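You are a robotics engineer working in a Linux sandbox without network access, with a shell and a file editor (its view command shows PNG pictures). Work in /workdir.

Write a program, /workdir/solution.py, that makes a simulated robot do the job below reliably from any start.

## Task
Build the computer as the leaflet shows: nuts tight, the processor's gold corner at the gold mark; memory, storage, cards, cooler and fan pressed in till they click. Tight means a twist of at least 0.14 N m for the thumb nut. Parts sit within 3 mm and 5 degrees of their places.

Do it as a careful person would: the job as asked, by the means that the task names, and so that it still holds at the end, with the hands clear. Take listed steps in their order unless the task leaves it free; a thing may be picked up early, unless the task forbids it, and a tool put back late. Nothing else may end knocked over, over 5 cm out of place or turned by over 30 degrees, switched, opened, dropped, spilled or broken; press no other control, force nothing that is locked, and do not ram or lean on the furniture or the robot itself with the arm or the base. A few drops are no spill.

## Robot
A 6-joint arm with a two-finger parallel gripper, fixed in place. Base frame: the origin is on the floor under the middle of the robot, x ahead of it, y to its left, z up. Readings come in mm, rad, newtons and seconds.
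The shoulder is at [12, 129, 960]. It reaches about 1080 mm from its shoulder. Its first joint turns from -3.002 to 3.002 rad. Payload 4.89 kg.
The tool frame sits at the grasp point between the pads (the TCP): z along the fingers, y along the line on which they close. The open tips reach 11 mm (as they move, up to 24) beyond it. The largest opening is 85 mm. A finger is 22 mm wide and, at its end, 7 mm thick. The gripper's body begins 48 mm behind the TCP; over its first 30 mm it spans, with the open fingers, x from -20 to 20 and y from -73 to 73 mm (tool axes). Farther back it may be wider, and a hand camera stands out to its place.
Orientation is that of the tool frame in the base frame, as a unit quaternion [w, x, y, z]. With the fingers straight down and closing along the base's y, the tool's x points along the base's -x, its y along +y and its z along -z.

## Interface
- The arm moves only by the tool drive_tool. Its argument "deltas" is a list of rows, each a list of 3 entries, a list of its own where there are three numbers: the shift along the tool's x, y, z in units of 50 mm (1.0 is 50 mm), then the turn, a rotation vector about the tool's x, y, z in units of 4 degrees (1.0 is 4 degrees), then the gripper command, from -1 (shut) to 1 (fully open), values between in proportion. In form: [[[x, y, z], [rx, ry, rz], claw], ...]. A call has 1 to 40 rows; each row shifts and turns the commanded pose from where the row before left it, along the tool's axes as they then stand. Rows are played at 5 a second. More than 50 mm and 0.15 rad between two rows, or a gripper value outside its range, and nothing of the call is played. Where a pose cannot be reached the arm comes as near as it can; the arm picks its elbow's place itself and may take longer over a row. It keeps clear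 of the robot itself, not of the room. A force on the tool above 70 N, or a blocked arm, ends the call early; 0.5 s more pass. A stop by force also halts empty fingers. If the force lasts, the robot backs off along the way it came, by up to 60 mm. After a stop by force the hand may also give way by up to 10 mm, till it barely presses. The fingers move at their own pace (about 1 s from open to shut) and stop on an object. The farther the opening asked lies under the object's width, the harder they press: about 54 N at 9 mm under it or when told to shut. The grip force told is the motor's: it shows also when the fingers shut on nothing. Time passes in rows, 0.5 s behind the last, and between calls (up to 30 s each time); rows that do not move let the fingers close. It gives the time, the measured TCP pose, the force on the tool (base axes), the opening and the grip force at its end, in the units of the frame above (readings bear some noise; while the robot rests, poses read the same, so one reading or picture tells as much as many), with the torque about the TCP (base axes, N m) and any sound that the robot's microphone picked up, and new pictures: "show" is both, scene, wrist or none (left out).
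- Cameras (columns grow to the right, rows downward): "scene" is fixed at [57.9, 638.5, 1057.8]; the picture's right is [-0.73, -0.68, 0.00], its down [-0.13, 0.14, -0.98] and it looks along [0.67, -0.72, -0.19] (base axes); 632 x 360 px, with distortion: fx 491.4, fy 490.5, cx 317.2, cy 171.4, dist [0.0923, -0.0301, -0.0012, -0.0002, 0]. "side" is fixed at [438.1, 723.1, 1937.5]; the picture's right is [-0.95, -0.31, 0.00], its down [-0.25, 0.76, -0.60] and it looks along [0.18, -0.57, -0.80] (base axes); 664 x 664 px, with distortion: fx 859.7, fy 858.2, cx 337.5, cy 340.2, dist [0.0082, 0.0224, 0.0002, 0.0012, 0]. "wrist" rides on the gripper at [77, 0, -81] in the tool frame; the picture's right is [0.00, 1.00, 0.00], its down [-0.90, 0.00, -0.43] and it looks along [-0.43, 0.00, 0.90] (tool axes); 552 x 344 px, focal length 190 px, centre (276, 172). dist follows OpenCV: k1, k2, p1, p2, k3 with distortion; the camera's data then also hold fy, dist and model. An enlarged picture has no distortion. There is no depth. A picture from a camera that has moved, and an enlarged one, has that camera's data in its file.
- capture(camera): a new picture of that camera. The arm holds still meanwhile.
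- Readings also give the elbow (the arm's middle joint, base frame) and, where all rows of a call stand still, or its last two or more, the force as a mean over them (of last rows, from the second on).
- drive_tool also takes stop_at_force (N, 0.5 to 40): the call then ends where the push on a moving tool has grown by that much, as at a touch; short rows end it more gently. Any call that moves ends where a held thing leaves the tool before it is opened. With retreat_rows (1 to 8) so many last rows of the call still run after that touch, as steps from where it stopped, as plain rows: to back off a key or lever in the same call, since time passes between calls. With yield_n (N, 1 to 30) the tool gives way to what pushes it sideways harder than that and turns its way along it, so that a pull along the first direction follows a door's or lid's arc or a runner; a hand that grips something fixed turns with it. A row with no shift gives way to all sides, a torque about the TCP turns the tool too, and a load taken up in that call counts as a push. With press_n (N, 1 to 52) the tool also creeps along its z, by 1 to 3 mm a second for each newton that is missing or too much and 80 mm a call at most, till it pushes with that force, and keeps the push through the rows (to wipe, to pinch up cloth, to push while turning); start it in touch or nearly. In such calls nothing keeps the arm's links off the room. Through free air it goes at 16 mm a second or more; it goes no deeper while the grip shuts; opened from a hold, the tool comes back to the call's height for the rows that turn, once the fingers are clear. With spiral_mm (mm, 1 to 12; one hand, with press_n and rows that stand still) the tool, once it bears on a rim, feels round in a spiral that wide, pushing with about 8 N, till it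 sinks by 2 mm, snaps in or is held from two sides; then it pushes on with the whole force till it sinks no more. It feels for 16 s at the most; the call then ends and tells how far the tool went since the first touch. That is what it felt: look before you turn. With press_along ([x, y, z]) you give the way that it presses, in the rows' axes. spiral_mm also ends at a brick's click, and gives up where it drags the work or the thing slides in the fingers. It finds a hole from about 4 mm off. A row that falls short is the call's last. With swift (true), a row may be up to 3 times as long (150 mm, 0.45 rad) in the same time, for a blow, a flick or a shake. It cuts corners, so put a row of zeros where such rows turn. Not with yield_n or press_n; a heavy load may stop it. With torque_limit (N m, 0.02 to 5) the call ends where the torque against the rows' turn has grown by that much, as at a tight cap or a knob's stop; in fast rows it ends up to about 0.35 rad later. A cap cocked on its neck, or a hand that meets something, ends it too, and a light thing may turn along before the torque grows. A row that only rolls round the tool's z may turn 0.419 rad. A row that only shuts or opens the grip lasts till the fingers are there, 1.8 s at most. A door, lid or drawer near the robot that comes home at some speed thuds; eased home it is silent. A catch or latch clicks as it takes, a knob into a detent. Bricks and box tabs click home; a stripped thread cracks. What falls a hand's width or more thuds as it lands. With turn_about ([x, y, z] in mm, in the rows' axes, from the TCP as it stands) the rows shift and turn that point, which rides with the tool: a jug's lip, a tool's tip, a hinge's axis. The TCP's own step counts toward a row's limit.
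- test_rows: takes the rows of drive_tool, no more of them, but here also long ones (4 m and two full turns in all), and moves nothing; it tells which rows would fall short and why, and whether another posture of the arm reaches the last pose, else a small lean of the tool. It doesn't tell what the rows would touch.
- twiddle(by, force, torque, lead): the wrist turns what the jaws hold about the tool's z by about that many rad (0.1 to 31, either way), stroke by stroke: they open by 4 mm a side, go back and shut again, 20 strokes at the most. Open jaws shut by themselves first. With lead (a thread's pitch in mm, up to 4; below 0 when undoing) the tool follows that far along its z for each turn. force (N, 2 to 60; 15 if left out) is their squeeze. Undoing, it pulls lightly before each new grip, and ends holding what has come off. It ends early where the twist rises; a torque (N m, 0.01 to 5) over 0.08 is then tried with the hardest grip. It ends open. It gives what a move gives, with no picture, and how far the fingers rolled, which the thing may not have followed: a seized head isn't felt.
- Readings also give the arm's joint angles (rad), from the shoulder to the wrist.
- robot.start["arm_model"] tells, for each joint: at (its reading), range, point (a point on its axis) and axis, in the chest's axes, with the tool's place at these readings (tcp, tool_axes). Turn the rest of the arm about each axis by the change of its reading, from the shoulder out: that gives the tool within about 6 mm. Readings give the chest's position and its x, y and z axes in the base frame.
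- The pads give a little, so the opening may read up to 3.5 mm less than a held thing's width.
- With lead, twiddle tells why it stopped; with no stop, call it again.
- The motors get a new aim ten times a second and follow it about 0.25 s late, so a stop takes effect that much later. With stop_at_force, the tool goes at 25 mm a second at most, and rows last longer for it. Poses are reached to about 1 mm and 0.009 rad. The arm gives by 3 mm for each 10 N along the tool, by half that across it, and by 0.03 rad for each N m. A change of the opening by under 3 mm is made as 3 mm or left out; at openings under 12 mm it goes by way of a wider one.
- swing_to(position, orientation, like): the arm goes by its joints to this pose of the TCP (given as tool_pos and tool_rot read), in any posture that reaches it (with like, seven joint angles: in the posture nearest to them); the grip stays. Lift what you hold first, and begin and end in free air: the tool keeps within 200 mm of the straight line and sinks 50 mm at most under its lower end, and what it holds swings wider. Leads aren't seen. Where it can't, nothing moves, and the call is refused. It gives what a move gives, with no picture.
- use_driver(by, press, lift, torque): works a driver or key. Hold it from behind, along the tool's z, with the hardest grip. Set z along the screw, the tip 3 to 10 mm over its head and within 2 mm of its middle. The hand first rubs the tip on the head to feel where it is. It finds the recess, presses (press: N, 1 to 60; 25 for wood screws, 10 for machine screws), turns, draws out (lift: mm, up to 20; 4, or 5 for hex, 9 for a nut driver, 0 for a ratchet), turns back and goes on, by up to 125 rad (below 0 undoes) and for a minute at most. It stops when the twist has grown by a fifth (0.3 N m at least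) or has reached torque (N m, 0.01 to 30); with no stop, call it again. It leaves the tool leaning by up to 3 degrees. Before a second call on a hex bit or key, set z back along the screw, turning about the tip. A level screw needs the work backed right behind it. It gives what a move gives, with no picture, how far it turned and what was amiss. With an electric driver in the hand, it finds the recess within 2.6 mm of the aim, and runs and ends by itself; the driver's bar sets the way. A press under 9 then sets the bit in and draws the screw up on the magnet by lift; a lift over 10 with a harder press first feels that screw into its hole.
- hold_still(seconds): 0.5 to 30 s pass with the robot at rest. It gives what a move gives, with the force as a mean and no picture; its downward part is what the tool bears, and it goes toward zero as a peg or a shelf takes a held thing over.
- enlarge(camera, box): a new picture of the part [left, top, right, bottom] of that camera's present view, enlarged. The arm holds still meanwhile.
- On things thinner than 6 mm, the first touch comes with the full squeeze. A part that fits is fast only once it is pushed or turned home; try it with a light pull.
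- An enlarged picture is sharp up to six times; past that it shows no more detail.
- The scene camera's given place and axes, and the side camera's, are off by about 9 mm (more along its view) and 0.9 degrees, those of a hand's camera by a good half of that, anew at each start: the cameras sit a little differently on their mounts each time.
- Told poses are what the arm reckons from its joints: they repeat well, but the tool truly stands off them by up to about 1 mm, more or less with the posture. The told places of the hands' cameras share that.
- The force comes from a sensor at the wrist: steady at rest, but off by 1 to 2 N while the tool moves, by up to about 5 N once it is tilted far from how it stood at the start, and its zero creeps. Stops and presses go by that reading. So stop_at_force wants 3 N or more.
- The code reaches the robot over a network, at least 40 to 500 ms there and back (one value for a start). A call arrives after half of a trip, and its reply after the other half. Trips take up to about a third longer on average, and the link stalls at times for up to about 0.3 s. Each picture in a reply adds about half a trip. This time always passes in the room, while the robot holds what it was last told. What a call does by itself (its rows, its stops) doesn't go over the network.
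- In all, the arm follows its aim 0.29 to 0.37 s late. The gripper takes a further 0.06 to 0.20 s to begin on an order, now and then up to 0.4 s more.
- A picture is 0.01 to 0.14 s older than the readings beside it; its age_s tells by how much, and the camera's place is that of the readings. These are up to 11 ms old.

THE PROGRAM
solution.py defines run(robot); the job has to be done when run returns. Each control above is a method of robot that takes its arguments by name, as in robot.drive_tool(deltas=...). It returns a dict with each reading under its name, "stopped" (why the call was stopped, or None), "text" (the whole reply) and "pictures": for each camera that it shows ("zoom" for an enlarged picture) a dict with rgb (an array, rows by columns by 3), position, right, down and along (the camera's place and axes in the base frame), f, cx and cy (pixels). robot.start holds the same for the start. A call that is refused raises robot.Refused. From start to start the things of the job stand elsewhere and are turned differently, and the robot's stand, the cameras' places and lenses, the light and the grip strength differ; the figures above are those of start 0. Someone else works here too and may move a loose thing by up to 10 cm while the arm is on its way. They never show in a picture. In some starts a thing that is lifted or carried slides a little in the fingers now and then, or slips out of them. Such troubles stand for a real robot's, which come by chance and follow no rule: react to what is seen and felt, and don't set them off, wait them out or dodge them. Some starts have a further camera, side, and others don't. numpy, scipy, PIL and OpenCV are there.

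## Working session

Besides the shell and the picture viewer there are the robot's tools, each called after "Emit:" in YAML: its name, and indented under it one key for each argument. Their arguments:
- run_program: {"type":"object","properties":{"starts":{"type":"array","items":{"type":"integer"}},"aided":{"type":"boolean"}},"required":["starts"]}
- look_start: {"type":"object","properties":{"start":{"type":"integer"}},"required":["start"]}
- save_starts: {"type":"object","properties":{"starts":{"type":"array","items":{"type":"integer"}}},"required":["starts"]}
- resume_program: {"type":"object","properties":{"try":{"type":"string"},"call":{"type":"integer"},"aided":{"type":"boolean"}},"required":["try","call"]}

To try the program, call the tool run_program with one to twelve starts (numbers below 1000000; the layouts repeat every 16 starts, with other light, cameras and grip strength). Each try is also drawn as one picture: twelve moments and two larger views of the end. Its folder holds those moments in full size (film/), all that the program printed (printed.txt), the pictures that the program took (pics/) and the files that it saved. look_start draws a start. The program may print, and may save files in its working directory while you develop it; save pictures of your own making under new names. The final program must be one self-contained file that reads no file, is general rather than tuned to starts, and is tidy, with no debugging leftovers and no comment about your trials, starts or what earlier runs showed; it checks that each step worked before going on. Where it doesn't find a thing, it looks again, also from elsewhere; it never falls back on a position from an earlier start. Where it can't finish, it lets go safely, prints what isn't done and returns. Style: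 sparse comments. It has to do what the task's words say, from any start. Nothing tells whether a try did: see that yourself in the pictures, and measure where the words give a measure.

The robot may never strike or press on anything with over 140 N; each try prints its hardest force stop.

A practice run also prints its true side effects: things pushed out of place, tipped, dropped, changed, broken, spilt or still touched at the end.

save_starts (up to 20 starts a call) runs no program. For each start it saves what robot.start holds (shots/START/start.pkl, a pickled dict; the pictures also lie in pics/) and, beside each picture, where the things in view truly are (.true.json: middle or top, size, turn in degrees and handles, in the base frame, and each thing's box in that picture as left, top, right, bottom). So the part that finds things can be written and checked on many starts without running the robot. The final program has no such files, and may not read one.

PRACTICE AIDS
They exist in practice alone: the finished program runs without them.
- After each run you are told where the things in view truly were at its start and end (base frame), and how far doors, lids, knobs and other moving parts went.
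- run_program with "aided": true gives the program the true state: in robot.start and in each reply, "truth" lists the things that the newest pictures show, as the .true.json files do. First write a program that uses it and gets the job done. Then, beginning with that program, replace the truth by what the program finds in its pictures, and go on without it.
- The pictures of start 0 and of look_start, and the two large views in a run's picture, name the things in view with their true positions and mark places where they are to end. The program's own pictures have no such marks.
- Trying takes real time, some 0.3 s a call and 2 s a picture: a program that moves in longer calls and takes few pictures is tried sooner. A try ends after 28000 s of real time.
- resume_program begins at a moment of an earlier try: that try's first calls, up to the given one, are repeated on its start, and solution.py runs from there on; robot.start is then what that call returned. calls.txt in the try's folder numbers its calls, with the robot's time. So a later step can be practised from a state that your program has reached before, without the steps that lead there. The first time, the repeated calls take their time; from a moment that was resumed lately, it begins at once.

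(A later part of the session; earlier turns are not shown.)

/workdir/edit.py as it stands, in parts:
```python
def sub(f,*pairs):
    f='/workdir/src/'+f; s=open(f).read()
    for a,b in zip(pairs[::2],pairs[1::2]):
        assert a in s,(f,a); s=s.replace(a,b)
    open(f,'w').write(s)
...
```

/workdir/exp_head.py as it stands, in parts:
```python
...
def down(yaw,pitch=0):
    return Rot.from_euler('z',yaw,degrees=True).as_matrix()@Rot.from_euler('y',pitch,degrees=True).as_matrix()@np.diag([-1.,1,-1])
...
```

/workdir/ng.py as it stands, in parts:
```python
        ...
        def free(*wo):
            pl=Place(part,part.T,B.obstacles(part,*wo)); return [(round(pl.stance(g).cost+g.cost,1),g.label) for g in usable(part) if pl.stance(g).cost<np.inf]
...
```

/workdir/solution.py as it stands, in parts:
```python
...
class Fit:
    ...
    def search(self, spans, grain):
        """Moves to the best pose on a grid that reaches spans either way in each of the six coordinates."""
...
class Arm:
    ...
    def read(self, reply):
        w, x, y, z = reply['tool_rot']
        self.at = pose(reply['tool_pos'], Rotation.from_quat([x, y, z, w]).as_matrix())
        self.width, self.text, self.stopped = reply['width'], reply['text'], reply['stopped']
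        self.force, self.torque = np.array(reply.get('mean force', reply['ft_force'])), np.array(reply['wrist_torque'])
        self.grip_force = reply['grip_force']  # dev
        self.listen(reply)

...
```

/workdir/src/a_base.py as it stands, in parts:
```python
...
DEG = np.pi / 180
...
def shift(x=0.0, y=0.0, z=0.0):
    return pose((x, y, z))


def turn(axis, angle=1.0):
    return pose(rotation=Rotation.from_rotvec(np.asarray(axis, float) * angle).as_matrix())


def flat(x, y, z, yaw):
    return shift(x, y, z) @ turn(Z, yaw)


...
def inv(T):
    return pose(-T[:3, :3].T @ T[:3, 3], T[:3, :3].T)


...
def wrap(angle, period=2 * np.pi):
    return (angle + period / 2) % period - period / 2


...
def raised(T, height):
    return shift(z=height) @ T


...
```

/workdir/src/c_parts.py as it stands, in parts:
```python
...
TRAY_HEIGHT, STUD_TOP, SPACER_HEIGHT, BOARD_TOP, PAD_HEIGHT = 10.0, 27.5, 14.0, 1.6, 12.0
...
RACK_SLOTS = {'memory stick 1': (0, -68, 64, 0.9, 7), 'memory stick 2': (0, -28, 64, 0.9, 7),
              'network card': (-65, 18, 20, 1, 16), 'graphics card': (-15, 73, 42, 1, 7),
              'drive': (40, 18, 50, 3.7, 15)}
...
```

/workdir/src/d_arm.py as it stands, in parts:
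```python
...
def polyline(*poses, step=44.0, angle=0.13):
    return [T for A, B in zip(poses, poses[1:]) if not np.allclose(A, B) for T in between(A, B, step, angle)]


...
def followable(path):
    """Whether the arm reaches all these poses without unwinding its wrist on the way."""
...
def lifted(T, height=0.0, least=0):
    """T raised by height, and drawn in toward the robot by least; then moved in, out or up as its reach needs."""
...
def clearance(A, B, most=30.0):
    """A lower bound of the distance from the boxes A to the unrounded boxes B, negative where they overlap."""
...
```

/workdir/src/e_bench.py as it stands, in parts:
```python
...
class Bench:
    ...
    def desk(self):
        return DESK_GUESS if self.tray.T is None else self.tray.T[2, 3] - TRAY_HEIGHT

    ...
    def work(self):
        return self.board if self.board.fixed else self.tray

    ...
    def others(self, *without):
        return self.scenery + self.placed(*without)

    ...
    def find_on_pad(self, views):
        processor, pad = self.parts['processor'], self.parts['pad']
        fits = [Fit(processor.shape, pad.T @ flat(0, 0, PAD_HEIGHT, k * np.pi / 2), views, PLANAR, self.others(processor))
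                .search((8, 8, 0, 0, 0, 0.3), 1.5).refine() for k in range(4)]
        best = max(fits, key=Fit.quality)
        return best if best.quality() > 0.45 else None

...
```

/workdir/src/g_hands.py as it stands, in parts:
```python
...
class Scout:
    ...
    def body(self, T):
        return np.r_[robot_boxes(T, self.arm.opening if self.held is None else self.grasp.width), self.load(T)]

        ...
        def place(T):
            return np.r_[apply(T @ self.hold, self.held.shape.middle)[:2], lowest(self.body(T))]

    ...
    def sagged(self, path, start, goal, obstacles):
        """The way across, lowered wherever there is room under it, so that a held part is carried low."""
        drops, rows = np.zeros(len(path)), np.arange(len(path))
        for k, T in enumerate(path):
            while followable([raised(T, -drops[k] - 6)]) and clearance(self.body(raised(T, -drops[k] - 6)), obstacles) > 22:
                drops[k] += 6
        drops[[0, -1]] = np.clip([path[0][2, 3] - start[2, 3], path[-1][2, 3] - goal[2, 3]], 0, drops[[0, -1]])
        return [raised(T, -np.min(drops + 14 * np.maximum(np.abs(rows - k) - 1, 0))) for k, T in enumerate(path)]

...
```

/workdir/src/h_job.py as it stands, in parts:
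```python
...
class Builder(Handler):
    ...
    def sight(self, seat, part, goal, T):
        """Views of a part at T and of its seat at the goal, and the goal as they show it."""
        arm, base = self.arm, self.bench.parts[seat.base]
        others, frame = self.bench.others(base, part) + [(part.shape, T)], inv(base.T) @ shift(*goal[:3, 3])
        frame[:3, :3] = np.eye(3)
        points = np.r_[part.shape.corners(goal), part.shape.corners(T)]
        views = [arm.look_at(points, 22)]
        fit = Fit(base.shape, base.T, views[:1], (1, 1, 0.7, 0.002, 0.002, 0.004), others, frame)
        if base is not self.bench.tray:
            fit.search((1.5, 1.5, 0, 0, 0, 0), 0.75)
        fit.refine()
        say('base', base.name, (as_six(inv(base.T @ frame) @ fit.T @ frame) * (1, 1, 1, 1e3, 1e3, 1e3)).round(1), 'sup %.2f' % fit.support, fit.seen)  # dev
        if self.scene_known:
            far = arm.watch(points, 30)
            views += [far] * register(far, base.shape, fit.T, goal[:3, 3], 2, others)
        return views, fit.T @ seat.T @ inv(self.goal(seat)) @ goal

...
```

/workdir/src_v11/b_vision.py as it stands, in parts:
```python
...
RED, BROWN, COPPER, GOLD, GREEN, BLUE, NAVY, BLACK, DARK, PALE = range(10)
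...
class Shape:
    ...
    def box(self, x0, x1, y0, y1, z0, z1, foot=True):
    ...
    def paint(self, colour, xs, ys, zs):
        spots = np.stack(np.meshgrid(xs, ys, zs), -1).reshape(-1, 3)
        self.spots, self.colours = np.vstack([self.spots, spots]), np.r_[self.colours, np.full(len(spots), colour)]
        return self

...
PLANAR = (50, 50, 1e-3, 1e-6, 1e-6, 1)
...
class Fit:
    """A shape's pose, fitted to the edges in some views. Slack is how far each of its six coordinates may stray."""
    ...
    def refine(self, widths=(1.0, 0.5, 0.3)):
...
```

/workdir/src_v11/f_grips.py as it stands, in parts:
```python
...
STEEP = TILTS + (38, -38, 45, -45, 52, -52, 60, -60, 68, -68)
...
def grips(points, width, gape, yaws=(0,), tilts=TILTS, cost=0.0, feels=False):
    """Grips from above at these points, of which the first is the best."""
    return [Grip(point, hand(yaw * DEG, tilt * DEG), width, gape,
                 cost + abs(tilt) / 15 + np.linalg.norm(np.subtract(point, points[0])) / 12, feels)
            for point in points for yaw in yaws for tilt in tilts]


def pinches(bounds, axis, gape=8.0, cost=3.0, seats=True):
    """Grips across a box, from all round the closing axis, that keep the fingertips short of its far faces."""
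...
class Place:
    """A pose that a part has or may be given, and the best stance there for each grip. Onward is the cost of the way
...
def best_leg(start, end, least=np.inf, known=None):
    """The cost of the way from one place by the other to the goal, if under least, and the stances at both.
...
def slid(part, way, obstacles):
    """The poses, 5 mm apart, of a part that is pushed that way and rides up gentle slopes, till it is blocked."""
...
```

```bash
cd /workdir; cat > final.py <<'E'
import glob,re,ast,sys
parts=[open(f).read() for f in sorted(glob.glob('/workdir/src/[a-h]_*.py'))]
text='\n\n\n'.join('\n'.join(l for l in p.split('\n') if not l.rstrip().endswith('# dev')).strip('\n') for p in parts)+'\n'
text=re.sub(r'\n{4,}','\n\n\n',text)
out=sys.argv[1] if len(sys.argv)>1 else '/workdir/solution.py'
open(out,'w').write(text)
tree=ast.parse(text)
for k,l in enumerate(text.split('\n'),1):
    if len(l)>120: print('long',k,len(l),l.strip())
    if re.search(r'\b(say|log|checkpoint|LENSES|grip_force|label|chosen)\b',l): print('dev',k,l.strip())
    if l!=l.rstrip(): print('trailing',k)
loads=[n.id for n in ast.walk(tree) if isinstance(n,ast.Name) and isinstance(n.ctx,ast.Load)]+[n.attr for n in ast.walk(tree) if isinstance(n,ast.Attribute) and isinstance(n.ctx,ast.Load)]
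for n in ast.walk(tree):
    if isinstance(n,(ast.FunctionDef,ast.ClassDef)) and n.name not in loads and not n.name.startswith('__'): print('unused def',n.name)
    if isinstance(n,ast.Attribute) and isinstance(n.ctx,ast.Store) and n.attr not in loads: print('unused attr',n.attr,n.lineno)
    if isinstance(n,ast.FunctionDef):
        used={m.id for m in ast.walk(n) if isinstance(m,ast.Name) and isinstance(m.ctx,ast.Load)}
        for m in ast.walk(n):
            if isinstance(m,ast.Name) and isinstance(m.ctx,ast.Store) and m.id not in used and m.id!='_': print('unused var',n.name,m.id,m.lineno)
        for a in n.args.args:
            if a.arg not in used and a.arg!='self': print('unused arg',n.name,a.arg)
for n in tree.body:
    if isinstance(n,ast.Assign):
        for m in ast.walk(n):
            if isinstance(m,ast.Name) and isinstance(m.ctx,ast.Store) and m.id not in loads: print('unused const',m.id)
    if isinstance(n,(ast.Import,ast.ImportFrom)):
        for a in n.names:
            if (a.asname or a.name) not in loads: print('unused import',a.name)
print(len(text.split('\n')),'lines')
E
python3 final.py /tmp/final.py; grep -n "#" /tmp/final.py
```

```text
long 533 121 s.box(x - length, x + length, *sorted((y + side * opening, y + side * (opening + 6))), 0, height, foot=False)
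long 659 152 """A thing on the bench. Rests are the turns in which it can lie; stands need careful putting down. Each sign is a way it may be laid out: its turn,
long 1230 123 """Fits of a part about where it is thought to be, the best first. If it fits badly, it may have tipped or slid."""
long 1286 122 fits = [Fit(processor.shape, pad.T @ flat(0, 0, PAD_HEIGHT, k * np.pi / 2), views, PLANAR, self.others(processor))
long 1345 122 rests = [(turn(Y, a * DEG), 30) for a in range(0, 360, 30)] + [(turn(X, a * DEG), 60) for a in (-55, -28, 28, 55)]
long 1366 121 ground = Fit(self.work.shape, self.work.T, views, (1, 1, 0.7, 0.002, 0.002, 0.004), self.others(part, self.work))
long 1464 121 + [grip for x in (0, 30, -30) for grip in pinches((x - 36, x + 36, -3.1, 3.1, 0, 36), Z, 8, 3 + abs(x) / 20, False)],
long 1465 123 'graphics card': grips([(x, -7.3, z) for z in (59, 52) for x in (5, -10, 20, -25, 35, -33)], 16.3, 10, (0, 180), STEEP)
long 1476 122 + pinches((-20, 20, -41.4, 41.4, 60, 105), X, 8, 4, False) + pinches((-20, 20, -41.4, 41.4, 66, 105), Y, 3, 5, False),
long 1596 125 here, targets, places = Place(part, part.T, obstacles, RACK_SLOTS[part.name][4] + 3 if part.racked else 20), [goal], None
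long 1726 122 return polyline(A, *[lifted(shift(*(a + (b - a) * k / len(path) - place(T))) @ T) for k, T in enumerate(path, 1)])
long 1732 124 while followable([raised(T, -drops[k] - 6)]) and clearance(self.body(raised(T, -drops[k] - 6)), obstacles) > 22:
long 1896 121 moved = Fit(thing.shape, thing.T, views, PLANAR, others).search((15, 15, 0, 0, 0, 0.06), 2).refine((1.5, 1, 0.5))
long 1930 125 """Searches for a missing part, near where it was last and then all over the desk. It may be in one of the places."""
long 2201 125 leg = min(leg, best_leg(here, Place(part, T, obstacles, onward=extra), leg[0], here), key=lambda leg: leg[0])
unused def wrap
unused def run
unused attr sigma 409
unused attr sigma 365
unused const _
2646 lines
99:# ---------------------------------------------------------------- models and pictures
507:# ---------------------------------------------------------------- the parts
762:# ---------------------------------------------------------------- the arm
1081:# ---------------------------------------------------------------- what stands where
1392:# ---------------------------------------------------------------- where to take hold
1481:    pinch.least -= 6 * (not pinch.seats)  # a finger may pass over the thin tab
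1698:# ---------------------------------------------------------------- moving and looking
1956:# ---------------------------------------------------------------- taking and putting down
2287:# ---------------------------------------------------------------- the job
```

```bash
cd /workdir; cat src/f_grips.py
```

```text
# ---------------------------------------------------------------- where to take hold

PAD_DEPTH, PAD_SIDE, TIP_ROOM = 10.0, 11.0, 0.7
TILTS = (0, 8, -8, 15, -15, 22, -22, 30, -30)
STEEP = TILTS + (38, -38, 45, -45, 52, -52, 60, -60, 68, -68)
STOP_COST, SLIDE_COST, GOOD_ENOUGH = 5.0, 4.0, 8.0
PAD_SPOTS = [(side * np.interp(back, (0, 1.7, 5), (6, 9.3, 11)), 0, PAD_DEPTH - back)
             for back in np.arange(0.3, 36, 1.5) for side in (-1, 0, 1)]


class Grip:
    """The tool's pose in a part's frame, with the fingers' ends around a point. A grip that feels is taken with the
    fingertips resting on what lies under the part; only one that seats may put the part in its place. Faces is 1 or
    -1 if it closes along the part's y, as on the faces of a card."""

    def __init__(self, point, rotation, width, gape, cost, feels=False, seats=True):
        self.point, self.width, self.gape, self.cost, self.feels, self.seats = point, width, gape, cost, feels, seats
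        self.pads, self.opening = shift(z=tip_reach(width) - PAD_DEPTH), min(FULL_OPEN, width + gape)
        self.T = shift(*point) @ rotation @ inv(self.pads)
        self.faces, self.least = round(self.T[1, 1]), max(1, width - 4)
        self.label = (np.round(point).astype(int).tolist(), rotation[:3, 2].round(1).tolist(), 'xyz'[np.abs(rotation[:3, 1]).argmax()])  # dev

    def between_pads(self, hold):
        """The part's pose in the tool's frame, with no other change from this grip than flat pads allow."""
        change = as_six(inv(self.pads) @ hold @ self.T @ self.pads) * (1, 0, 1, 0, 1, 0)
        return self.pads @ nudge(change) @ inv(self.T @ self.pads)

    def girth(self, shape, tool):
        """From where to where along the closing line the shape lies between the pads, with the tool at that pose."""
        near, far = crossings(shape.low, shape.high, apply(tool @ self.pads, PAD_SPOTS), tool[:3, 1])
        inside = (near < far) & (np.abs(near + far) < self.opening + 10)
        return (near[inside].min(), far[inside].max()) if inside.any() else (0.0, 0.0)


def grips(points, width, gape, yaws=(0,), tilts=TILTS, cost=0.0, feels=False):
    """Grips from above at these points, of which the first is the best."""
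    return [Grip(point, hand(yaw * DEG, tilt * DEG), width, gape,
                 cost + abs(tilt) / 15 + np.linalg.norm(np.subtract(point, points[0])) / 12, feels)
            for point in points for yaw in yaws for tilt in tilts]


def pinches(bounds, axis, gape=8.0, cost=3.0, seats=True):
    """Grips across a box, from all round the closing axis, that keep the fingertips short of its far faces."""
    low, high = np.reshape(bounds, (3, 2)).T
    middle, half, found = (low + high) / 2, (high - low) / 2, []
    for angle in np.radians(np.arange(0, 360, 15)):
        way = (np.cos(angle) * np.roll(axis, 1) + np.sin(angle) * np.roll(axis, 2)).round(6)
        ahead, aside = np.abs(way), np.sqrt(1 - way ** 2)
        tips = PAD_DEPTH * ahead + PAD_SIDE * aside
        point = middle - np.sign(way) * np.maximum(tips + TIP_ROOM - half, 0)
        point -= way * max(0, (half / np.maximum(ahead, 1e-6)).min() - 22)
        feels = bool(np.any((half < tips + 1) & (ahead > 0.2)))
        for y in (axis, -axis):
            rotation = pose(rotation=np.stack([cross(y, way), y, way], 1))
            found.append(Grip(point, rotation, 2 * half @ axis, gape, cost, feels, seats))
    return found


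GRIPS = {
    'spacer': grips([(0, 0, 13)], 12.8, 12) + pinches((-6.4, 6.4, -6.4, 6.4, 0, 14), Y),
    'nut': [grip for tilt in TILTS for grip in grips([(0, 0, 13 + abs(tilt) / 14)], 20.8, 7, tilts=[tilt])]
    + pinches((-10.4, 10.4, -10.4, 10.4, 2, 14.8), Y, seats=False),
    'mainboard': grips([(-97.2, y, 20) for y in (4, -12, 20)], 23.8, 9, (90, -90)),
    'processor': grips([(0, 0, PAD_DEPTH + 1.2 + TIP_ROOM)], 36.4, 4.4, (0, 180), TILTS[:3], feels=True)
    + pinches((-18.6, 18.6, -22.5, 22.5, 0, 4.2), X, 6, 4, False)
    + pinches((-18.6, 18.6, -22.5, 22.5, 0, 4.2), Y, 6, 4, False)
    + [Grip((0, 21.5 * end, 2.1), turn(Z, (1 - end) * np.pi / 2) @ turn(X, np.pi / 2) @ turn(Z, roll), 4.2, 10, 4,
            seats=False) for end in (-1, 1) for roll in (0, np.pi)],
    'storage module': grips([(x, 0, z) for z in (14, 17) for x in (0, 14, -14, 26, -26, 34, -34)], 21.8, 8,
                            tilts=STEEP[:13])
    + grips([(0, 0, 14)], 79.8, 6, (90,), cost=4)
    + [grip for axis in (X, Y, Z) for grip in pinches((-39.9, 39.9, -10.9, 10.9, 0, 14), axis, 6, 4, False)],
    'memory stick': grips([(x, 0, 30) for x in (0, 15, -15, 30, -30, 42, -42)], 6.2, 9, (0,), STEEP)
    + [grip for x in (0, 30, -30) for grip in pinches((x - 36, x + 36, -3.1, 3.1, 0, 36), Z, 8, 3 + abs(x) / 20, False)],
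    'graphics card': grips([(x, -7.3, z) for z in (59, 52) for x in (5, -10, 20, -25, 35, -33)], 16.3, 10, (0, 180), STEEP)
    + pinches((-40, 40, -15.5, 0.8, 0, 68), Z, seats=False) + pinches((43, 81, -15.5, 0.8, 8, 68), Z, 8, 5, False),
    'network card': grips([(x, -1.5, z) for z in (50, 44, 55) for x in (0, -9, 6)], 4.6, 9, (0, 180), STEEP)
    + grips([(-6, -1, 47)], 62, 10, (90, -90), STEEP, 7) + pinches((-20, 15, -3.8, -0.8, 25, 53), Z, 6, 3, False)
    + pinches((-20, 15, -3.8, 0.8, 0, 58), Z, 6, 4, False),
    'drive': grips([(x, 0, z) for z in (58, 66) for x in (0, 15, -15, 30, -30)], 7, 10, (0,), STEEP)
    + pinches((-49.8, 49.8, -3.5, 3.5, 0, 69.7), Z, seats=False),
    'power supply': grips([(0, y, 66) for y in (0, 12, -12)], 39.4, 12, (90,), STEEP)
    + pinches((-19.7, 19.7, -74.8, 74.8, 0, 81.7), Z, 4, 4, False)
    + pinches((-19.7, 19.7, -74.8, 74.8, 0, 81.7), X, seats=False),
    'cooler': grips([(0, y, 90) for y in (0, 12, -12, 24, -24)], 40, 12, (90, -90), STEEP)
    + pinches((-20, 20, -41.4, 41.4, 60, 105), X, 8, 4, False) + pinches((-20, 20, -41.4, 41.4, 66, 105), Y, 3, 5, False),
    'fan': grips([(x, 0, 22) for x in (0, 2, -2)], 79.5, 6, (0,), STEEP)
    + pinches((-12.5, 12.5, -39.7, 39.7, -39.7, 39.7), Y, 6, 4, False)
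    + pinches((-12.5, 12.5, -39.7, 39.7, -39.7, 39.7), X, 8, 4, False)}
for pinch in GRIPS['memory stick']:
    pinch.least -= 6 * (not pinch.seats)  # a finger may pass over the thin tab
FINGER_PRESSES = {kind: grips([(0, 0, top + PAD_DEPTH)], 0, 0, (90, -90, 45, -45, 135, -135), STEEP[:13])
                  for kind, top in {'storage module': 14, 'memory stick': 36, 'cooler': 105, 'fan': 39.7,
                                    'network card': 58, 'graphics card': 68}.items()}


def strain(tool, shut, width, rise, obstacles, least_spare=4):
    """How awkward the pose is for the hand, shut or at that width: near the end of its reach, or near other things."""
    spare, roll, back = np.inf, 0.0, tool @ shift(z=-40)
    if tool[2, 2] > 0.1:
        return np.inf
    for T in (raised(tool, rise), tool, back):
        found = posture(T)
        if found is None or found[1] < least_spare or abs(found[0][5]) > 2.85:
            return np.inf
        spare, roll = min(spare, found[1]), max(roll, abs(found[0][5]))
    if clearance(np.r_[robot_boxes(tool, width), hand_boxes(tool, shut)], obstacles, 1) < 0.1:
        return np.inf
    room = clearance(robot_boxes(raised(tool, 5), width), obstacles, 6)
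    if room < 1 or clearance(robot_boxes(back, width), obstacles, 3) < 2:
        return np.inf
    return 0.7 * (6 - room) + 0.1 * max(0, 15 - spare) + 0.2 * roll + 2 * (1 + tool[2, 2])


class Stance:
    """A grip on a part at one of its like poses. Where the arm can't reach a true grip, the jaws may lean; the part
    lines up with them as it is lifted. In the rack they then take a short bite, which wedges it less in its slot."""

    def __init__(self, grip, T, lean=0.0, part=None):
        self.grip, self.T, self.lean, self.cost = grip, T, lean, np.inf
        self.offset, self.width, self.short = grip.T, grip.width, 0.0
        if lean:
            axis = unit(cross(grip.T[:3, 1], T[2, :3]))
            self.offset = shift(*grip.point) @ turn(axis, lean) @ shift(*np.negative(grip.point)) @ grip.T
            if part.racked and abs(lean) > 5 * DEG:
                bite = (np.ptp(grip.girth(part.shape, self.offset)) - grip.width / np.cos(lean)) / abs(np.tan(lean))
                back = max(0, bite - LEANING_BITES[part.kind])
                self.offset, self.short = self.offset @ shift(z=-back), back + 0.7 * grip.width * abs(np.sin(lean))
            near, far = grip.girth(part.shape, self.offset)
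            self.offset, self.width = self.offset @ shift(y=(near + far) / 2), far - near
        self.opening = min(FULL_OPEN, self.width + grip.gape)

    def tool(self):
        return self.T @ self.offset


class Place:
    """A pose that a part has or may be given, and the best stance there for each grip. Onward is the cost of the way
    from there to the goal."""

    def __init__(self, part, T, obstacles, rise=20.0, choices=None, onward=0.0):
        self.part, self.T, self.obstacles, self.rise, self.onward = part, T, obstacles, rise, onward
        self.choices, self.stances = choices, {}

    def leans(self, T, grip):
        """Angles by which the jaws may lean, with their costs."""
        if self.T is not self.part.T or grip.feels or not grip.seats or abs((T @ grip.T)[2, 1]) > 0.7:
            return [(0, 0)]
        most, rate = (31 * abs(grip.faces), 0.8) if self.part.racked else (21, 1.0)
        return [(0, 0)] + [(side * a * DEG, 1 + rate * a) for a in range(2, most, 2) for side in (1, -1)]

    def stance(self, grip):
        if grip not in self.stances:
            best, ground = Stance(grip, self.T), self.part.shape.corners(self.T)[:, 2].min()
            for S in self.part.alike if self.choices is None or grip in self.choices else ():
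                for lean, extra in self.leans(self.T @ S, grip):
                    if extra < best.cost:
                        stance = Stance(grip, self.T @ S, lean, self.part)
                        width = stance.opening if self.choices is None else min(stance.opening, grip.width + 5)
                        tool = raised(stance.tool(), 1.5 * (grip.feels and self.choices is None))
                        if tool[2, 3] > ground - 5:
                            spare = 13 if lean and self.part.racked else 4
                            stance.cost = extra + strain(tool, stance.width, width, self.rise, self.obstacles, spare)
                        best = min(best, stance, key=lambda stance: stance.cost)
            self.stances[grip] = best
        return self.stances[grip]

    def arrival(self, grip, start=None):
        """The cost and the stance here for a part that comes in that grip. On a card's way to its seat the jaws may
        slide along its faces to another grip, as they do anyway after a short bite at the start."""
        best = self.stance(grip).cost, self.stance(grip)
        if self.choices is not None and self.part.name in RACK_SLOTS and grip.faces:
            extra = 0 if start and start.short > 4 else SLIDE_COST
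            for other in self.choices:
                if other.faces == grip.faces and extra + other.cost < best[0]:
                    cost = extra + other.cost + self.stance(other).cost
                    best = (cost, self.stance(other)) if cost < best[0] else best
        return best


@functools.cache
def usable(part):
    """The grips in which only the pads meet the part, and where they should; the best first."""
    own = part.shape.boxes(UPRIGHT)
    return [grip for grip in sorted(GRIPS[part.kind], key=lambda grip: grip.cost)
            if clearance(hand_boxes(grip.T, grip.opening), own, 1) > 0.5
            and np.ptp(grip.girth(part.shape, grip.T)) < grip.width + 0.5]


def best_leg(start, end, least=np.inf, known=None):
    """The cost of the way from one place by the other to the goal, if under least, and the stances at both.
    The place whose stances are known best is asked first."""
    found = least, None, None
    for grip in usable(start.part):
        cost = grip.cost + 2 * start.part.misses[grip] + end.onward
        if cost < found[0] and (known is start or cost + end.arrival(grip)[0] < found[0]):
            cost += start.stance(grip).cost
            extra, stance = end.arrival(grip, start.stance(grip)) if cost < found[0] else (0, None)
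            if cost + extra < found[0]:
                found = cost + extra, start.stance(grip), stance
    return found


def plan(part, goal, obstacles, stops):
    """The cost and both stances of the next leg of a part's way, which may lead by up to three stops."""
    here, targets, places = Place(part, part.T, obstacles, RACK_SLOTS[part.name][4] + 3 if part.racked else 20), [goal], None
    best = best_leg(here, goal) + (True,)
    for _ in range(3):
        if best[0] < GOOD_ENOUGH or (places and best[1] is not None):
            break
        places = places or [(STOP_COST + cost, rest, Place(part, T, obstacles)) for cost, rest, T in stops()]
        reached = {}
        for extra, rest, place in places:
            if extra < best[0] and place not in targets:
                place.onward = extra + min(best_leg(place, target, best[0] - extra)[0] for target in targets)
                if place.onward < best[0]:
                    reached.setdefault(rest, []).append(place)
                    best = min(best, best_leg(here, place, best[0], here) + (False,), key=lambda leg: leg[0])
        targets = [place for alike in reached.values() for place in sorted(alike, key=lambda p: p.onward)[:2]]
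        if not targets:
            break
    say('PLAN', part.name, best[1] and (best[1].grip.label, round(best[1].lean / DEG), round(best[1].short, 1), best[2].grip.label if best[2].grip is not best[1].grip else ''), round(best[0], 1), best[3])  # dev
    return best




def tip_depth(tilt):
    """How far below the point between the pads the tips of leaning fingers reach."""
    return PAD_DEPTH * np.cos(tilt) + PAD_SIDE * abs(np.sin(tilt))


def scoops(part):
    """Grips on a part as it now lies, however it leans, that bite on both sides; the best first."""
    corners, back, own, found = part.shape.corners(part.T), inv(part.T), part.shape.boxes(UPRIGHT), []
    top = corners[:, 2].max()
    depths = np.arange(min(top - corners[:, 2].min() - TIP_ROOM, 32), 2, -1.7)
    for axis, roll in itertools.product(part.T[:3, :3].T, np.radians((0, 12, -12, 24, -24))):
        heading = turn(Z, np.arctan2(-axis[0], axis[1])) @ turn(X, roll)
        askew, extent = np.arccos(min(1, axis @ heading[:3, 1])), (corners - part.middle) @ heading[:3, 0]
        offsets = np.arange(extent.min() + 7, extent.max() - 5, 8) if askew < 42 * DEG else ()
        for offset, depth, tilt in itertools.product(offsets, depths, np.radians((0, 20, -20, 40, -40, 56, -56))):
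            point = np.r_[apply(shift(*part.middle) @ heading, (offset, 0, 0))[:2], top - depth + tip_depth(tilt)]
            probe = Grip(apply(back, point), pose(rotation=(back @ heading @ hand(0, tilt))[:3, :3]), 0, np.inf, 0)
            near, far = probe.girth(part.shape, probe.T)
            if 0 < far - near < FULL_OPEN - 5:
                higher = probe.girth(part.shape, back @ shift(*1.5 * heading[:3, 2]) @ part.T @ probe.T)
                point = apply(probe.T @ probe.pads, (0, (near + far) / 2, 0))
                cost = abs(offset) / 25 + 4 * abs(tilt) + 6 * askew + 3 * abs(roll) + (depths[0] - depth) / 6
                for flip in (UPRIGHT, turn(Z, np.pi)) * int(np.abs(np.subtract(higher, (near, far))).max() < 0.6):
                    found.append(Grip(point, pose(rotation=probe.T[:3, :3]) @ flip, far - near, 9, cost, seats=False))
    missed = list(+part.misses)
    return [grip for grip in sorted(found, key=lambda grip: grip.cost)
            if all(np.linalg.norm(grip.point - other.point) > 7 for other in missed)
            and clearance(hand_boxes(grip.T, grip.opening), own, 1) > 0.5]


def best_scoop(grips, T, obstacles):
    """The best stance with one of these grips on a part at T, or None."""
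    best, least = None, np.inf
    for grip in grips:
        if grip.cost < least and clearance(hand_boxes(T @ grip.T, grip.opening), obstacles, 1) > 0.1:
            stance = Stance(grip, T)
            stance.cost = grip.cost + strain(stance.tool(), grip.width, grip.opening, 20, obstacles)
            best, least = (stance, stance.cost) if stance.cost < least else (best, least)
    return best


def slid(part, way, obstacles):
    """The poses, 5 mm apart, of a part that is pushed that way and rides up gentle slopes, till it is blocked."""
    poses, least = [part.T], min(0, clearance(part.shape.boxes(part.T), obstacles, 1)) - 1.2
    for _ in range(26):
        ahead = (shift(*5 * way + rise * Z) @ poses[-1] for rise in (0, 1, 2))
        free = [T for T in ahead if clearance(part.shape.boxes(T), obstacles, 1) > least]
        if not free:
            break
        poses.append(free[0])
    return poses


def best_pusher(part, way, distance, obstacles):
    """The cost of pushing the part that way with the shut fingertips, and the tool's first and last pose."""
    corners, own, best = part.shape.corners(part.T), part.shape.boxes(part.T), (np.inf, None, None)
    behind, low = part.middle + way * (((corners - part.middle) @ way).min() - 17), corners[:, 2].min()
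    options = itertools.product((0, 7, -7, 14, -14), (1, 2.5, 4.5, 8, 12, 16), range(0, 360, 45), (0, 20, -20, 40, -40))
    for side, rise, yaw, tilt in options:
        cost = abs(side) / 7 + rise / 8 + abs(tilt) / 15 + (yaw % 90 > 0)
        if cost < best[0]:
            point = np.r_[(behind + side * cross(Z, way))[:2], low + rise + tip_depth(tilt * DEG)]
            first = Grip(point, hand(np.arctan2(way[1], way[0]) + yaw * DEG, tilt * DEG), 0, 0, 0).T
            path = [shift(*way * d) @ first for d in np.linspace(0, distance + 10, 8)]
            before, after = (clearance(hand_boxes(shift(*way * d) @ first, 0), own) for d in (0, 22))
            if before > 2 and after < -1.5 and all(clearance(hand_boxes(T, 0), obstacles, 1) > 0.5 for T in path):
                cost += max(strain(T, 0, 0, 20, obstacles) for T in (first, path[-1]))
                best = min(best, (cost, first, path[-1]), key=lambda push: push[0])
    return best


def best_push(part, grips, ways, obstacles):
    """The tool's first and last pose, and the part's last, in a push after which one of the grips fits; or None."""
    best = np.inf, None
    for way in ways:
        for steps, T in list(enumerate(slid(part, way, obstacles)))[5::3]:
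            stance = best_scoop(grips, shift(*-4 * way) @ T, obstacles) if steps / 4 < best[0] else None
            if stance is not None and stance.cost + steps / 4 < best[0]:
                cost, first, last = best_pusher(part, way, 5 * steps, obstacles)
                best = min(best, (cost + stance.cost + steps / 4, (first, last, T)), key=lambda push: push[0])
    return best[1]
```

```bash
cd /workdir; sed -n '528,535p;655,664p' /tmp/final.py; grep -n "sigma" src/*.py exp/*.py dev.py | head; grep -n "wrap(" src/*.py exp/common.py exp/mock*.py | head -5; sed -n 100,135p /tmp/final.py
```

```text
def rack_shape():
    s = Shape(3).rect(-95, 95, -85, 85, 0).solid(-95, 95, -85, 85, -3, 0).box(-60, 61, 58, 64.3, 0, 10, foot=False)
    for x, y, length, opening, height in RACK_SLOTS.values():
        for side in (-1, 1):
            s.box(x - length, x + length, *sorted((y + side * opening, y + side * (opening + 6))), 0, height, foot=False)
    return s.paint(BLUE, (-85, -40, 0, 40, 85), (-80, -48, -5, 40), 0)

COOLER_SIDES = [turn(Y, -0.045) @ side for side in SIDES]


class Part:
    """A thing on the bench. Rests are the turns in which it can lie; stands need careful putting down. Each sign is a way it may be laid out: its turn,
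    the point whose colour (cue) gives it away, and how far that point may be from the patch of colour, whose area
    lies within bounds. Fold is its symmetry about its own vertical, 0 if it is round. Last is its pose when it went
    missing, and misses counts how often each grip has failed on it."""

    def __init__(self, name, shape, fold, rests, cue=None, bounds=None, signs=(), stands=()):
src/b_vision.py:267:        self.seen, self.support, self.sigma = 0, 0.0, np.full(6, np.inf)
src/b_vision.py:311:        self.sigma = np.sqrt(np.diag(np.linalg.inv(H[:6, :6])))
src/a_base.py:76:def wrap(angle, period=2 * np.pi):
exp/mock.py:21:                s.turned-=wrap(yaw_of(s.T@inv(A))); s.tq=max(0,(s.turned-38)*.3)

RED, BROWN, COPPER, GOLD, GREEN, BLUE, NAVY, BLACK, DARK, PALE = range(10)


def crossings(low, high, starts, rays):
    """How far along each ray it enters and leaves each box; it misses those that it would leave first."""
    near, far, rates = -np.inf, np.inf, 1 / np.where(np.abs(rays) < 1e-9, 1e-9, rays)
    for k in range(3):
        a, b = ((face[:, k] - starts[..., k, None]) * rates[..., k, None] for face in (low, high))
        near, far = np.maximum(near, np.minimum(a, b)), np.minimum(far, np.maximum(a, b))
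    return near, far


class Shape:
    """Edge samples of a part, spots of known colour, and the boxes that make up its body."""

    def __init__(self, step=2.0):
        self.step = step
        self.points, self.tangents, self.bulge = np.zeros((0, 3)), np.zeros((0, 3)), np.zeros(0)
        self.low, self.high = np.zeros((0, 3)), np.zeros((0, 3))
        self.spots, self.colours = np.zeros((0, 3)), np.zeros(0, int)

    def add(self, points, tangents, bulge=0.0):
        self.points = np.vstack([self.points, points])
        self.tangents = np.vstack([self.tangents, np.broadcast_to(tangents, points.shape)])
        self.bulge = np.r_[self.bulge, np.full(len(points), bulge)]
        return self

    def line(self, a, b, bulge=0.0):
        a, b = np.array(a, float), np.array(b, float)
        length = np.linalg.norm(b - a)
        if length > 2.5:
            t = np.linspace(1 / length, 1 - 1 / length, max(2, int(length / self.step)))
            self.add(a + t[:, None] * (b - a), (b - a) / length, bulge)
        return self
```

```bash
cd /workdir; sed -n 262,314p src/b_vision.py; python3 - <<'E'
from edit import *
sub('a_base.py','''def wrap(angle, period=2 * np.pi):
    return (angle + period / 2) % period - period / 2


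''','''def wrap(angle, period=2 * np.pi):  # dev
    return (angle + period / 2) % period - period / 2  # dev


''')
sub('b_vision.py','self.seen, self.support, self.sigma = 0, 0.0, np.full(6, np.inf)','self.seen, self.support = 0, 0.0',
'        self.sigma = np.sqrt(np.diag(np.linalg.inv(H[:6, :6])))\n','')
sub('c_parts.py','''            s.box(x - length, x + length, *sorted((y + side * opening, y + side * (opening + 6))), 0, height, foot=False)
    return s.paint(BLUE, (-85, -40, 0, 40, 85), (-80, -48, -5, 40), 0)

COOLER''','''            wall = sorted((y + side * opening, y + side * (opening + 6)))
            s.box(x - length, x + length, *wall, 0, height, foot=False)
    return s.paint(BLUE, (-85, -40, 0, 40, 85), (-80, -48, -5, 40), 0)


COOLER''',
'''    """A thing on the bench. Rests are the turns in which it can lie; stands need careful putting down. Each sign is a way it may be laid out: its turn,
    the point whose colour (cue) gives it away, and how far that point may be from the patch of colour, whose area
    lies within bounds. Fold is its symmetry about its own vertical, 0 if it is round. Last is its pose when it went
    missing, and misses counts how often each grip has failed on it."""
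''','''    """A thing on the bench. Rests are the turns in which it can lie; stands need careful putting down. Each sign is
    a way it may be laid out: its turn, the point whose colour (cue) gives it away, and how far that point may be
    from the patch of colour, whose area lies within bounds. Fold is its symmetry about its own vertical, 0 if it is
    round. Last is its pose when it went missing, and misses counts how often each grip has failed on it."""
''')
sub('e_bench.py',
'"""Fits of a part about where it is thought to be, the best first. If it fits badly, it may have tipped or slid."""',
'"""Fits of a part near its known pose, the best first. If it fits badly, it may have tipped or slid."""',
'''        processor, pad = self.parts['processor'], self.parts['pad']
        fits = [Fit(processor.shape, pad.T @ flat(0, 0, PAD_HEIGHT, k * np.pi / 2), views, PLANAR, self.others(processor))
''','''        part, pad = self.parts['processor'], self.parts['pad']
        fits = [Fit(part.shape, pad.T @ flat(0, 0, PAD_HEIGHT, k * np.pi / 2), views, PLANAR, self.others(part))
''',
'''        rests = [(turn(Y, a * DEG), 30) for a in range(0, 360, 30)] + [(turn(X, a * DEG), 60) for a in (-55, -28, 28, 55)]
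''','''        rests = [(turn(Y, a * DEG), 30) for a in range(0, 360, 30)]
        rests += [(turn(X, a * DEG), 60) for a in (-55, -28, 28, 55)]
''',
'''        ground = Fit(self.work.shape, self.work.T, views, (1, 1, 0.7, 0.002, 0.002, 0.004), self.others(part, self.work))
        ground.refine()
''','''        ground = Fit(self.work.shape, self.work.T, views, STEADY, self.others(part, self.work)).refine()
''')
sub('h_job.py','views[:1], (1, 1, 0.7, 0.002, 0.002, 0.004), others, frame)','views[:1], STEADY, others, frame)')
sub('f_grips.py',
'''    + [grip for x in (0, 30, -30) for grip in pinches((x - 36, x + 36, -3.1, 3.1, 0, 36), Z, 8, 3 + abs(x) / 20, False)],
    'graphics card': grips([(x, -7.3, z) for z in (59, 52) for x in (5, -10, 20, -25, 35, -33)], 16.3, 10, (0, 180), STEEP)
''','''    + [grip for x in (0, 30, -30)
       for grip in pinches((x - 36, x + 36, -3.1, 3.1, 0, 36), Z, 8, 3 + abs(x) / 20, False)],
    'graphics card': grips([(x, -7.3, z) for z in (59, 52) for x in (5, -10, 20, -25, 35, -33)], 16.3, 10, (0, 180),
                           STEEP)
''',
'''    + pinches((-20, 20, -41.4, 41.4, 60, 105), X, 8, 4, False) + pinches((-20, 20, -41.4, 41.4, 66, 105), Y, 3, 5, False),
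''','''    + pinches((-20, 20, -41.4, 41.4, 60, 105), X, 8, 4, False)
    + pinches((-20, 20, -41.4, 41.4, 66, 105), Y, 3, 5, False),
''',
'''    here, targets, places = Place(part, part.T, obstacles, RACK_SLOTS[part.name][4] + 3 if part.racked else 20), [goal], None
    best = best_leg(here, goal) + (True,)
''','''    here = Place(part, part.T, obstacles, RACK_SLOTS[part.name][4] + 3 if part.racked else 20)
    best, targets, places = best_leg(here, goal) + (True,), [goal], None
''','    return best\n\n\n\n\ndef tip_depth','    return best\n\n\ndef tip_depth')
sub('g_hands.py',
'''        return polyline(A, *[lifted(shift(*(a + (b - a) * k / len(path) - place(T))) @ T) for k, T in enumerate(path, 1)])
''','''        straight = [shift(*(a + (b - a) * k / len(path) - place(T))) @ T for k, T in enumerate(path, 1)]
        return polyline(A, *map(lifted, straight))
''',
'''        drops, rows = np.zeros(len(path)), np.arange(len(path))
        for k, T in enumerate(path):
            while followable([raised(T, -drops[k] - 6)]) and clearance(self.body(raised(T, -drops[k] - 6)), obstacles) > 22:
''','''        def free(T):
            return followable([T]) and clearance(self.body(T), obstacles) > 22

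        drops, rows = np.zeros(len(path)), np.arange(len(path))
        for k, T in enumerate(path):
            while free(raised(T, -drops[k] - 6)):
''',
'''        moved = Fit(thing.shape, thing.T, views, PLANAR, others).search((15, 15, 0, 0, 0, 0.06), 2).refine((1.5, 1, 0.5))
''','''        moved = Fit(thing.shape, thing.T, views, PLANAR, others)
        moved.search((15, 15, 0, 0, 0, 0.06), 2).refine((1.5, 1, 0.5))
''',
'"""Searches for a missing part, near where it was last and then all over the desk. It may be in one of the places."""',
'"""Searches for a missing part: in these places and near where it was last, then all over the desk."""',
'''                leg = min(leg, best_leg(here, Place(part, T, obstacles, onward=extra), leg[0], here), key=lambda leg: leg[0])
''','''                there = Place(part, T, obstacles, onward=extra)
                leg = min(leg, best_leg(here, there, leg[0], here), key=lambda leg: leg[0])
''')
E
grep -n "^PLANAR\|^FREE\|PLANAR.*=" src/b_vision.py
```

```text
    def __init__(self, shape, T, views, slack=PLANAR, others=(), frame=None):
        self.shape, self.T, self.views, self.others = shape, T, views, others
        self.frame = np.eye(4) if frame is None else frame
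        self.start, self.slack = T, np.array(slack, float)
        self.seen, self.support, self.sigma = 0, 0.0, np.full(6, np.inf)

    def measure(self, reach):
        self.marks = []
        for view in self.views:
            points, tangents = view.outline(self.shape, self.T, self.others)
            if len(points):
                self.marks.append((view, points) + view.edges_near(self.T, points, tangents, reach))

    def equations(self, width):
        """Normal equations for the pose (first six) and the camera's mount (last six)."""
        H, g, self.hits = np.zeros((12, 12)), np.zeros(12), []
        for view, points, uv, normal, scale, offset, strength in self.marks:
            to_camera = inv(view.camera) @ self.T
            local = apply(to_camera, points)
            miss = (offset - ((view.pixels(local) - uv) * normal).sum(1)[:, None]) * scale[:, None]
            spread = np.maximum(width, 0.7 * scale)[:, None]
            weight = strength / (strength + 6) * np.exp(-0.5 * (miss / spread) ** 2)
            rows = np.arange(len(points))
            best = weight.argmax(1)
            miss, weight = miss[rows, best], weight[rows, best]
            pull = np.c_[normal, -(normal * local[:, :2]).sum(1) / local[:, 2]]
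            own = pull @ to_camera[:3, :3] @ self.frame[:3, :3]
            J = np.c_[own, np.cross(apply(inv(self.frame), points), own), -pull, -np.cross(local, pull)]
            trust = weight / np.maximum(0.5, 1.5 * scale) ** 2
            H += J.T @ (J * trust[:, None])
            g += J.T @ (miss * trust)
            self.hits.append(np.minimum(1, weight / 0.3) * (np.abs(miss) < np.maximum(0.5, 1.2 * scale)))
        self.seen = sum(map(len, self.hits))
        self.support = sum(hits.sum() for hits in self.hits) / max(self.seen, 1)
        strayed = as_six(inv(self.start @ self.frame) @ self.T @ self.frame)
        H[:6, :6] += np.diag(self.slack ** -2)
        g[:6] -= strayed / self.slack ** 2
        return H, g

    def move(self, six):
        self.T = rigid(self.T @ self.frame @ nudge(six) @ inv(self.frame))

    def refine(self, widths=(1.0, 0.5, 0.3)):
        for width in widths:
            self.measure(3 * width + 0.5)
            for _ in range(6):
                H, g = self.equations(width)
                self.move(np.linalg.solve(H[:6, :6], g[:6]))
        self.sigma = np.sqrt(np.diag(np.linalg.inv(H[:6, :6])))
        return self

    def colour_match(self):
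256:PLANAR = (50, 50, 1e-3, 1e-6, 1e-6, 1)
257:FREE = (50, 50, 20, 0.3, 0.3, 1)
263:    def __init__(self, shape, T, views, slack=PLANAR, others=(), frame=None):Traceback (most recent call last):
  File "<stdin>", line 13, in <module>
  File "/workdir/edit.py", line 4, in sub
    assert a in s,(f,a); s=s.replace(a,b)
           ^^^^^^
AssertionError: ('/workdir/src/c_parts.py', '            s.box(x - length, x + length, *sorted((y + side * opening, y + side * (opening + 6))), 0, height, foot=False)\n    return s.paint(BLUE, (-85, -40, 0, 40, 85), (-80, -48, -5, 40), 0)\n\nCOOLER')
```

```bash
cd /workdir; python3 - <<'E'
from edit import *
sub('b_vision.py','FREE = (50, 50, 20, 0.3, 0.3, 1)\n','FREE = (50, 50, 20, 0.3, 0.3, 1)\nSTEADY = (1, 1, 0.7, 0.002, 0.002, 0.004)\n')
sub('c_parts.py','''            s.box(x - length, x + length, *sorted((y + side * opening, y + side * (opening + 6))), 0, height, foot=False)
''','''            wall = sorted((y + side * opening, y + side * (opening + 6)))
            s.box(x - length, x + length, *wall, 0, height, foot=False)
''',
'''    """A thing on the bench. Rests are the turns in which it can lie; stands need careful putting down. Each sign is a way it may be laid out: its turn,
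    the point whose colour (cue) gives it away, and how far that point may be from the patch of colour, whose area
    lies within bounds. Fold is its symmetry about its own vertical, 0 if it is round. Last is its pose when it went
    missing, and misses counts how often each grip has failed on it."""
''','''    """A thing on the bench. Rests are the turns in which it can lie; stands need careful putting down. Each sign is
    a way it may be laid out: its turn, the point whose colour (cue) gives it away, and how far that point may be
    from the patch of colour, whose area lies within bounds. Fold is its symmetry about its own vertical, 0 if it is
    round. Last is its pose when it went missing, and misses counts how often each grip has failed on it."""
''')
sub('e_bench.py',
'"""Fits of a part about where it is thought to be, the best first. If it fits badly, it may have tipped or slid."""',
'"""Fits of a part near its known pose, the best first. If it fits badly, it may have tipped or slid."""',
'''        processor, pad = self.parts['processor'], self.parts['pad']
        fits = [Fit(processor.shape, pad.T @ flat(0, 0, PAD_HEIGHT, k * np.pi / 2), views, PLANAR, self.others(processor))
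''','''        part, pad = self.parts['processor'], self.parts['pad']
        fits = [Fit(part.shape, pad.T @ flat(0, 0, PAD_HEIGHT, k * np.pi / 2), views, PLANAR, self.others(part))
''',
'''        rests = [(turn(Y, a * DEG), 30) for a in range(0, 360, 30)] + [(turn(X, a * DEG), 60) for a in (-55, -28, 28, 55)]
''','''        rests = [(turn(Y, a * DEG), 30) for a in range(0, 360, 30)]
        rests += [(turn(X, a * DEG), 60) for a in (-55, -28, 28, 55)]
''',
'''        ground = Fit(self.work.shape, self.work.T, views, (1, 1, 0.7, 0.002, 0.002, 0.004), self.others(part, self.work))
        ground.refine()
''','''        ground = Fit(self.work.shape, self.work.T, views, STEADY, self.others(part, self.work)).refine()
''')
sub('h_job.py','views[:1], (1, 1, 0.7, 0.002, 0.002, 0.004), others, frame)','views[:1], STEADY, others, frame)')
sub('f_grips.py',
'''    + [grip for x in (0, 30, -30) for grip in pinches((x - 36, x + 36, -3.1, 3.1, 0, 36), Z, 8, 3 + abs(x) / 20, False)],
    'graphics card': grips([(x, -7.3, z) for z in (59, 52) for x in (5, -10, 20, -25, 35, -33)], 16.3, 10, (0, 180), STEEP)
''','''    + [grip for x in (0, 30, -30)
       for grip in pinches((x - 36, x + 36, -3.1, 3.1, 0, 36), Z, 8, 3 + abs(x) / 20, False)],
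    'graphics card': grips([(x, -7.3, z) for z in (59, 52) for x in (5, -10, 20, -25, 35, -33)], 16.3, 10, (0, 180),
                           STEEP)
''',
'''    + pinches((-20, 20, -41.4, 41.4, 60, 105), X, 8, 4, False) + pinches((-20, 20, -41.4, 41.4, 66, 105), Y, 3, 5, False),
''','''    + pinches((-20, 20, -41.4, 41.4, 60, 105), X, 8, 4, False)
    + pinches((-20, 20, -41.4, 41.4, 66, 105), Y, 3, 5, False),
''',
'''    here, targets, places = Place(part, part.T, obstacles, RACK_SLOTS[part.name][4] + 3 if part.racked else 20), [goal], None
    best = best_leg(here, goal) + (True,)
''','''    here = Place(part, part.T, obstacles, RACK_SLOTS[part.name][4] + 3 if part.racked else 20)
    best, targets, places = best_leg(here, goal) + (True,), [goal], None
''','    return best\n\n\n\n\ndef tip_depth','    return best\n\n\ndef tip_depth')
sub('g_hands.py',
'''        return polyline(A, *[lifted(shift(*(a + (b - a) * k / len(path) - place(T))) @ T) for k, T in enumerate(path, 1)])
''','''        straight = [shift(*(a + (b - a) * k / len(path) - place(T))) @ T for k, T in enumerate(path, 1)]
        return polyline(A, *map(lifted, straight))
''',
'''        drops, rows = np.zeros(len(path)), np.arange(len(path))
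        for k, T in enumerate(path):
            while followable([raised(T, -drops[k] - 6)]) and clearance(self.body(raised(T, -drops[k] - 6)), obstacles) > 22:
''','''        def free(T):
            return followable([T]) and clearance(self.body(T), obstacles) > 22

        drops, rows = np.zeros(len(path)), np.arange(len(path))
        for k, T in enumerate(path):
            while free(raised(T, -drops[k] - 6)):
''',
'''        moved = Fit(thing.shape, thing.T, views, PLANAR, others).search((15, 15, 0, 0, 0, 0.06), 2).refine((1.5, 1, 0.5))
''','''        moved = Fit(thing.shape, thing.T, views, PLANAR, others)
        moved.search((15, 15, 0, 0, 0, 0.06), 2).refine((1.5, 1, 0.5))
''',
'"""Searches for a missing part, near where it was last and then all over the desk. It may be in one of the places."""',
'"""Searches for a missing part: in these places and near where it was last, then all over the desk."""',
'''                leg = min(leg, best_leg(here, Place(part, T, obstacles, onward=extra), leg[0], here), key=lambda leg: leg[0])
''','''                there = Place(part, T, obstacles, onward=extra)
                leg = min(leg, best_leg(here, there, leg[0], here), key=lambda leg: leg[0])
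''')
E
python3 final.py /tmp/final.py; cat exp/mockall.sh; sed -n 1,60p exp/mock.py
```

```text
unused def run
unused const _
2652 lines
for ks in "0,1,2,3,4,5" "6,8,9,12,13,14"; do (python3 - > /tmp/m_$ks.txt 2>&1 <<F
from exp.mock import *
for k in ($ks): whole(k)
F
) & done; wait; cat /tmp/m_*.txt | uniq | cut -c1-200 | head -70
"""kinematic mock: checks plans, routes and reach without pictures"""
from dev import *
import dev, traceback
from exp.plan_test import bench_from
class Fake:
    class Refused(Exception): pass
    def __init__(s): s.T=pose((444.8,284.7,1085.5))@DOWN; s.w=85.; s.t=0; s.calls=0; s.b=None; s.grabw=0; s.worst=(99,''); s.turned=0; s.tq=0; s.F=0; s.tag=''
    def reply(s,stopped=None,text=''):
        x,y,z,w=Rotation.from_matrix(s.T[:3,:3]).as_quat()
        return dict(tool_rot=[w,x,y,z],tool_pos=s.T[:3,3],width=s.w,text=text,stopped=stopped,ft_force=[0.,0.,s.F],wrist_torque=[0.,0.,s.tq*(s.w<=s.grabw)],grip_force=0)
    def drive_tool(s,deltas,**o):
        s.calls+=1; s.t+=.8; b=s.b; text=''; s.F=o.get('press_n',0)
        assert 1<=len(deltas)<=40
        for d,r,c in deltas:
            d=np.array(d)*50; r=np.array(r)*4*DEG; lim=.419 if np.abs(r[:2]).max()<1e-3 else .15
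            if np.linalg.norm(d)>50 or np.linalg.norm(r)>lim: raise s.Refused('row %s %s'%(d,r))
            A=s.T; s.T=s.T@nudge(np.r_[d,r]); s.t+=.2; want=(c+1)*42.5; s.w=max(want,s.grabw) if want<s.grabw else want
            p=posture(s.T)
            if p is None or abs(p[0][5])>3.05: print('   UNREACH',s.tag,s.T[:3,3].round(),s.T[:3,2].round(2))
            if s.tag.startswith('tighten') and want<s.grabw:
                s.turned-=wrap(yaw_of(s.T@inv(A))); s.tq=max(0,(s.turned-38)*.3)
                if 'torque_limit' in o and s.tq>.25: return s.reply('torque')
            if s.floor is not None and b.held is not None and 'stop_at_force' in o and (s.T@b.hold)[2,3]<s.floor:
                s.T=raised(s.T,s.floor-(s.T@b.hold)[2,3]); return s.reply('touch')
            if p is not None and 'stop_at_force' not in o and 'press_n' not in o and not s.tag.startswith('tighten'):
                c=clearance(robot_boxes(s.T,s.w),b.bench.obstacles(b.held,s.target),5)
                if c<s.worst[0]: s.worst=(round(c,1),s.tag)
        if o.get('press_n',0)>30 and s.clicks: text='heard: snap'; s.clicks=False
        return s.reply(None,text)
class Mock(Builder):
    def __init__(s,bench):
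        f=Fake(); f.floor=f.target=None; f.clicks=False; pic=dict(rgb=np.zeros((9,9,3)),f=1,cx=0,cy=0,position=(0,0,0),right=X,down=Y,along=Z)
        f.start=dict(f.reply(),pictures=dict(wrist=pic,scene=pic)); super().__init__(f); s.f=f; f.b=s; s.bench=bench; s.legs=[]
        s.arm.look_at=lambda *a:None
    def confirm(s,*a): return True
    def review(s,v): pass
    def track(s): pass
    def press_on(s,part): s.f.clicks=True; super().press_on(part); s.arm.caught=max(s.arm.caught,s.due+1)
    def lower(s,goal): s.f.floor=goal[2,3]; r=super().lower(goal); s.f.floor=None; return r
    def refit_held(s,v,d=0): s.held.T=s.arm.at@s.hold
    def sight(s,seat,part,goal,T): return [],goal
    def inspect(s,*a): pass
    def place_scene_camera(s): pass
    def touch_down(s,part,st): s.arm.line(st.tool(),stop_at_force=3); return True
    def take(s,part,st):
        s.f.tag='take '+part.name; s.f.target=part; s.legs.append((part.name,st.grip.label,round(st.lean/DEG))); return super().take(part,st)
    def close_on(s,part,st): s.f.grabw=st.grip.width; return super().close_on(part,st)
    def set_down(s,goal): s.f.tag='set_down '+s.held.name; s.f.floor=goal[2,3]; super().set_down(goal); s.f.floor=None
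    def insert(s,seat,goal):
        s.f.tag='insert '+seat.name; s.f.floor=s.goal(seat)[2,3]+(6 if 'nut' in seat.name else 0); s.f.clicks=seat.clicks; r=super().insert(seat,goal); s.f.floor=None; return r
    def tighten(s,part,th): s.f.tag='tighten '+part.name; s.f.turned=0; super().tighten(part,th); s.f.tq=0
CPS={int(r[-2:])%16:sorted(glob.glob(r+'/cp*.pkl'))[0] for r in glob.glob('/workdir/runs/020_start*')}
def whole(k):
    b=Mock(bench_from(CPS[k])); t0=time.time()
    def say(*a):
        if a[0] in('MISHAP','SLIDE_GRIP') or (a[0]=='route' and a[3]<-2): print('  ',*a,b.f.tag)
    dev.say=say
    for s in b.seats:
        try: b.complete(s)
        except Failed as e: print('  FAILED',e); b.withdraw(); b.bench.parts[s.name].fixed=True
```

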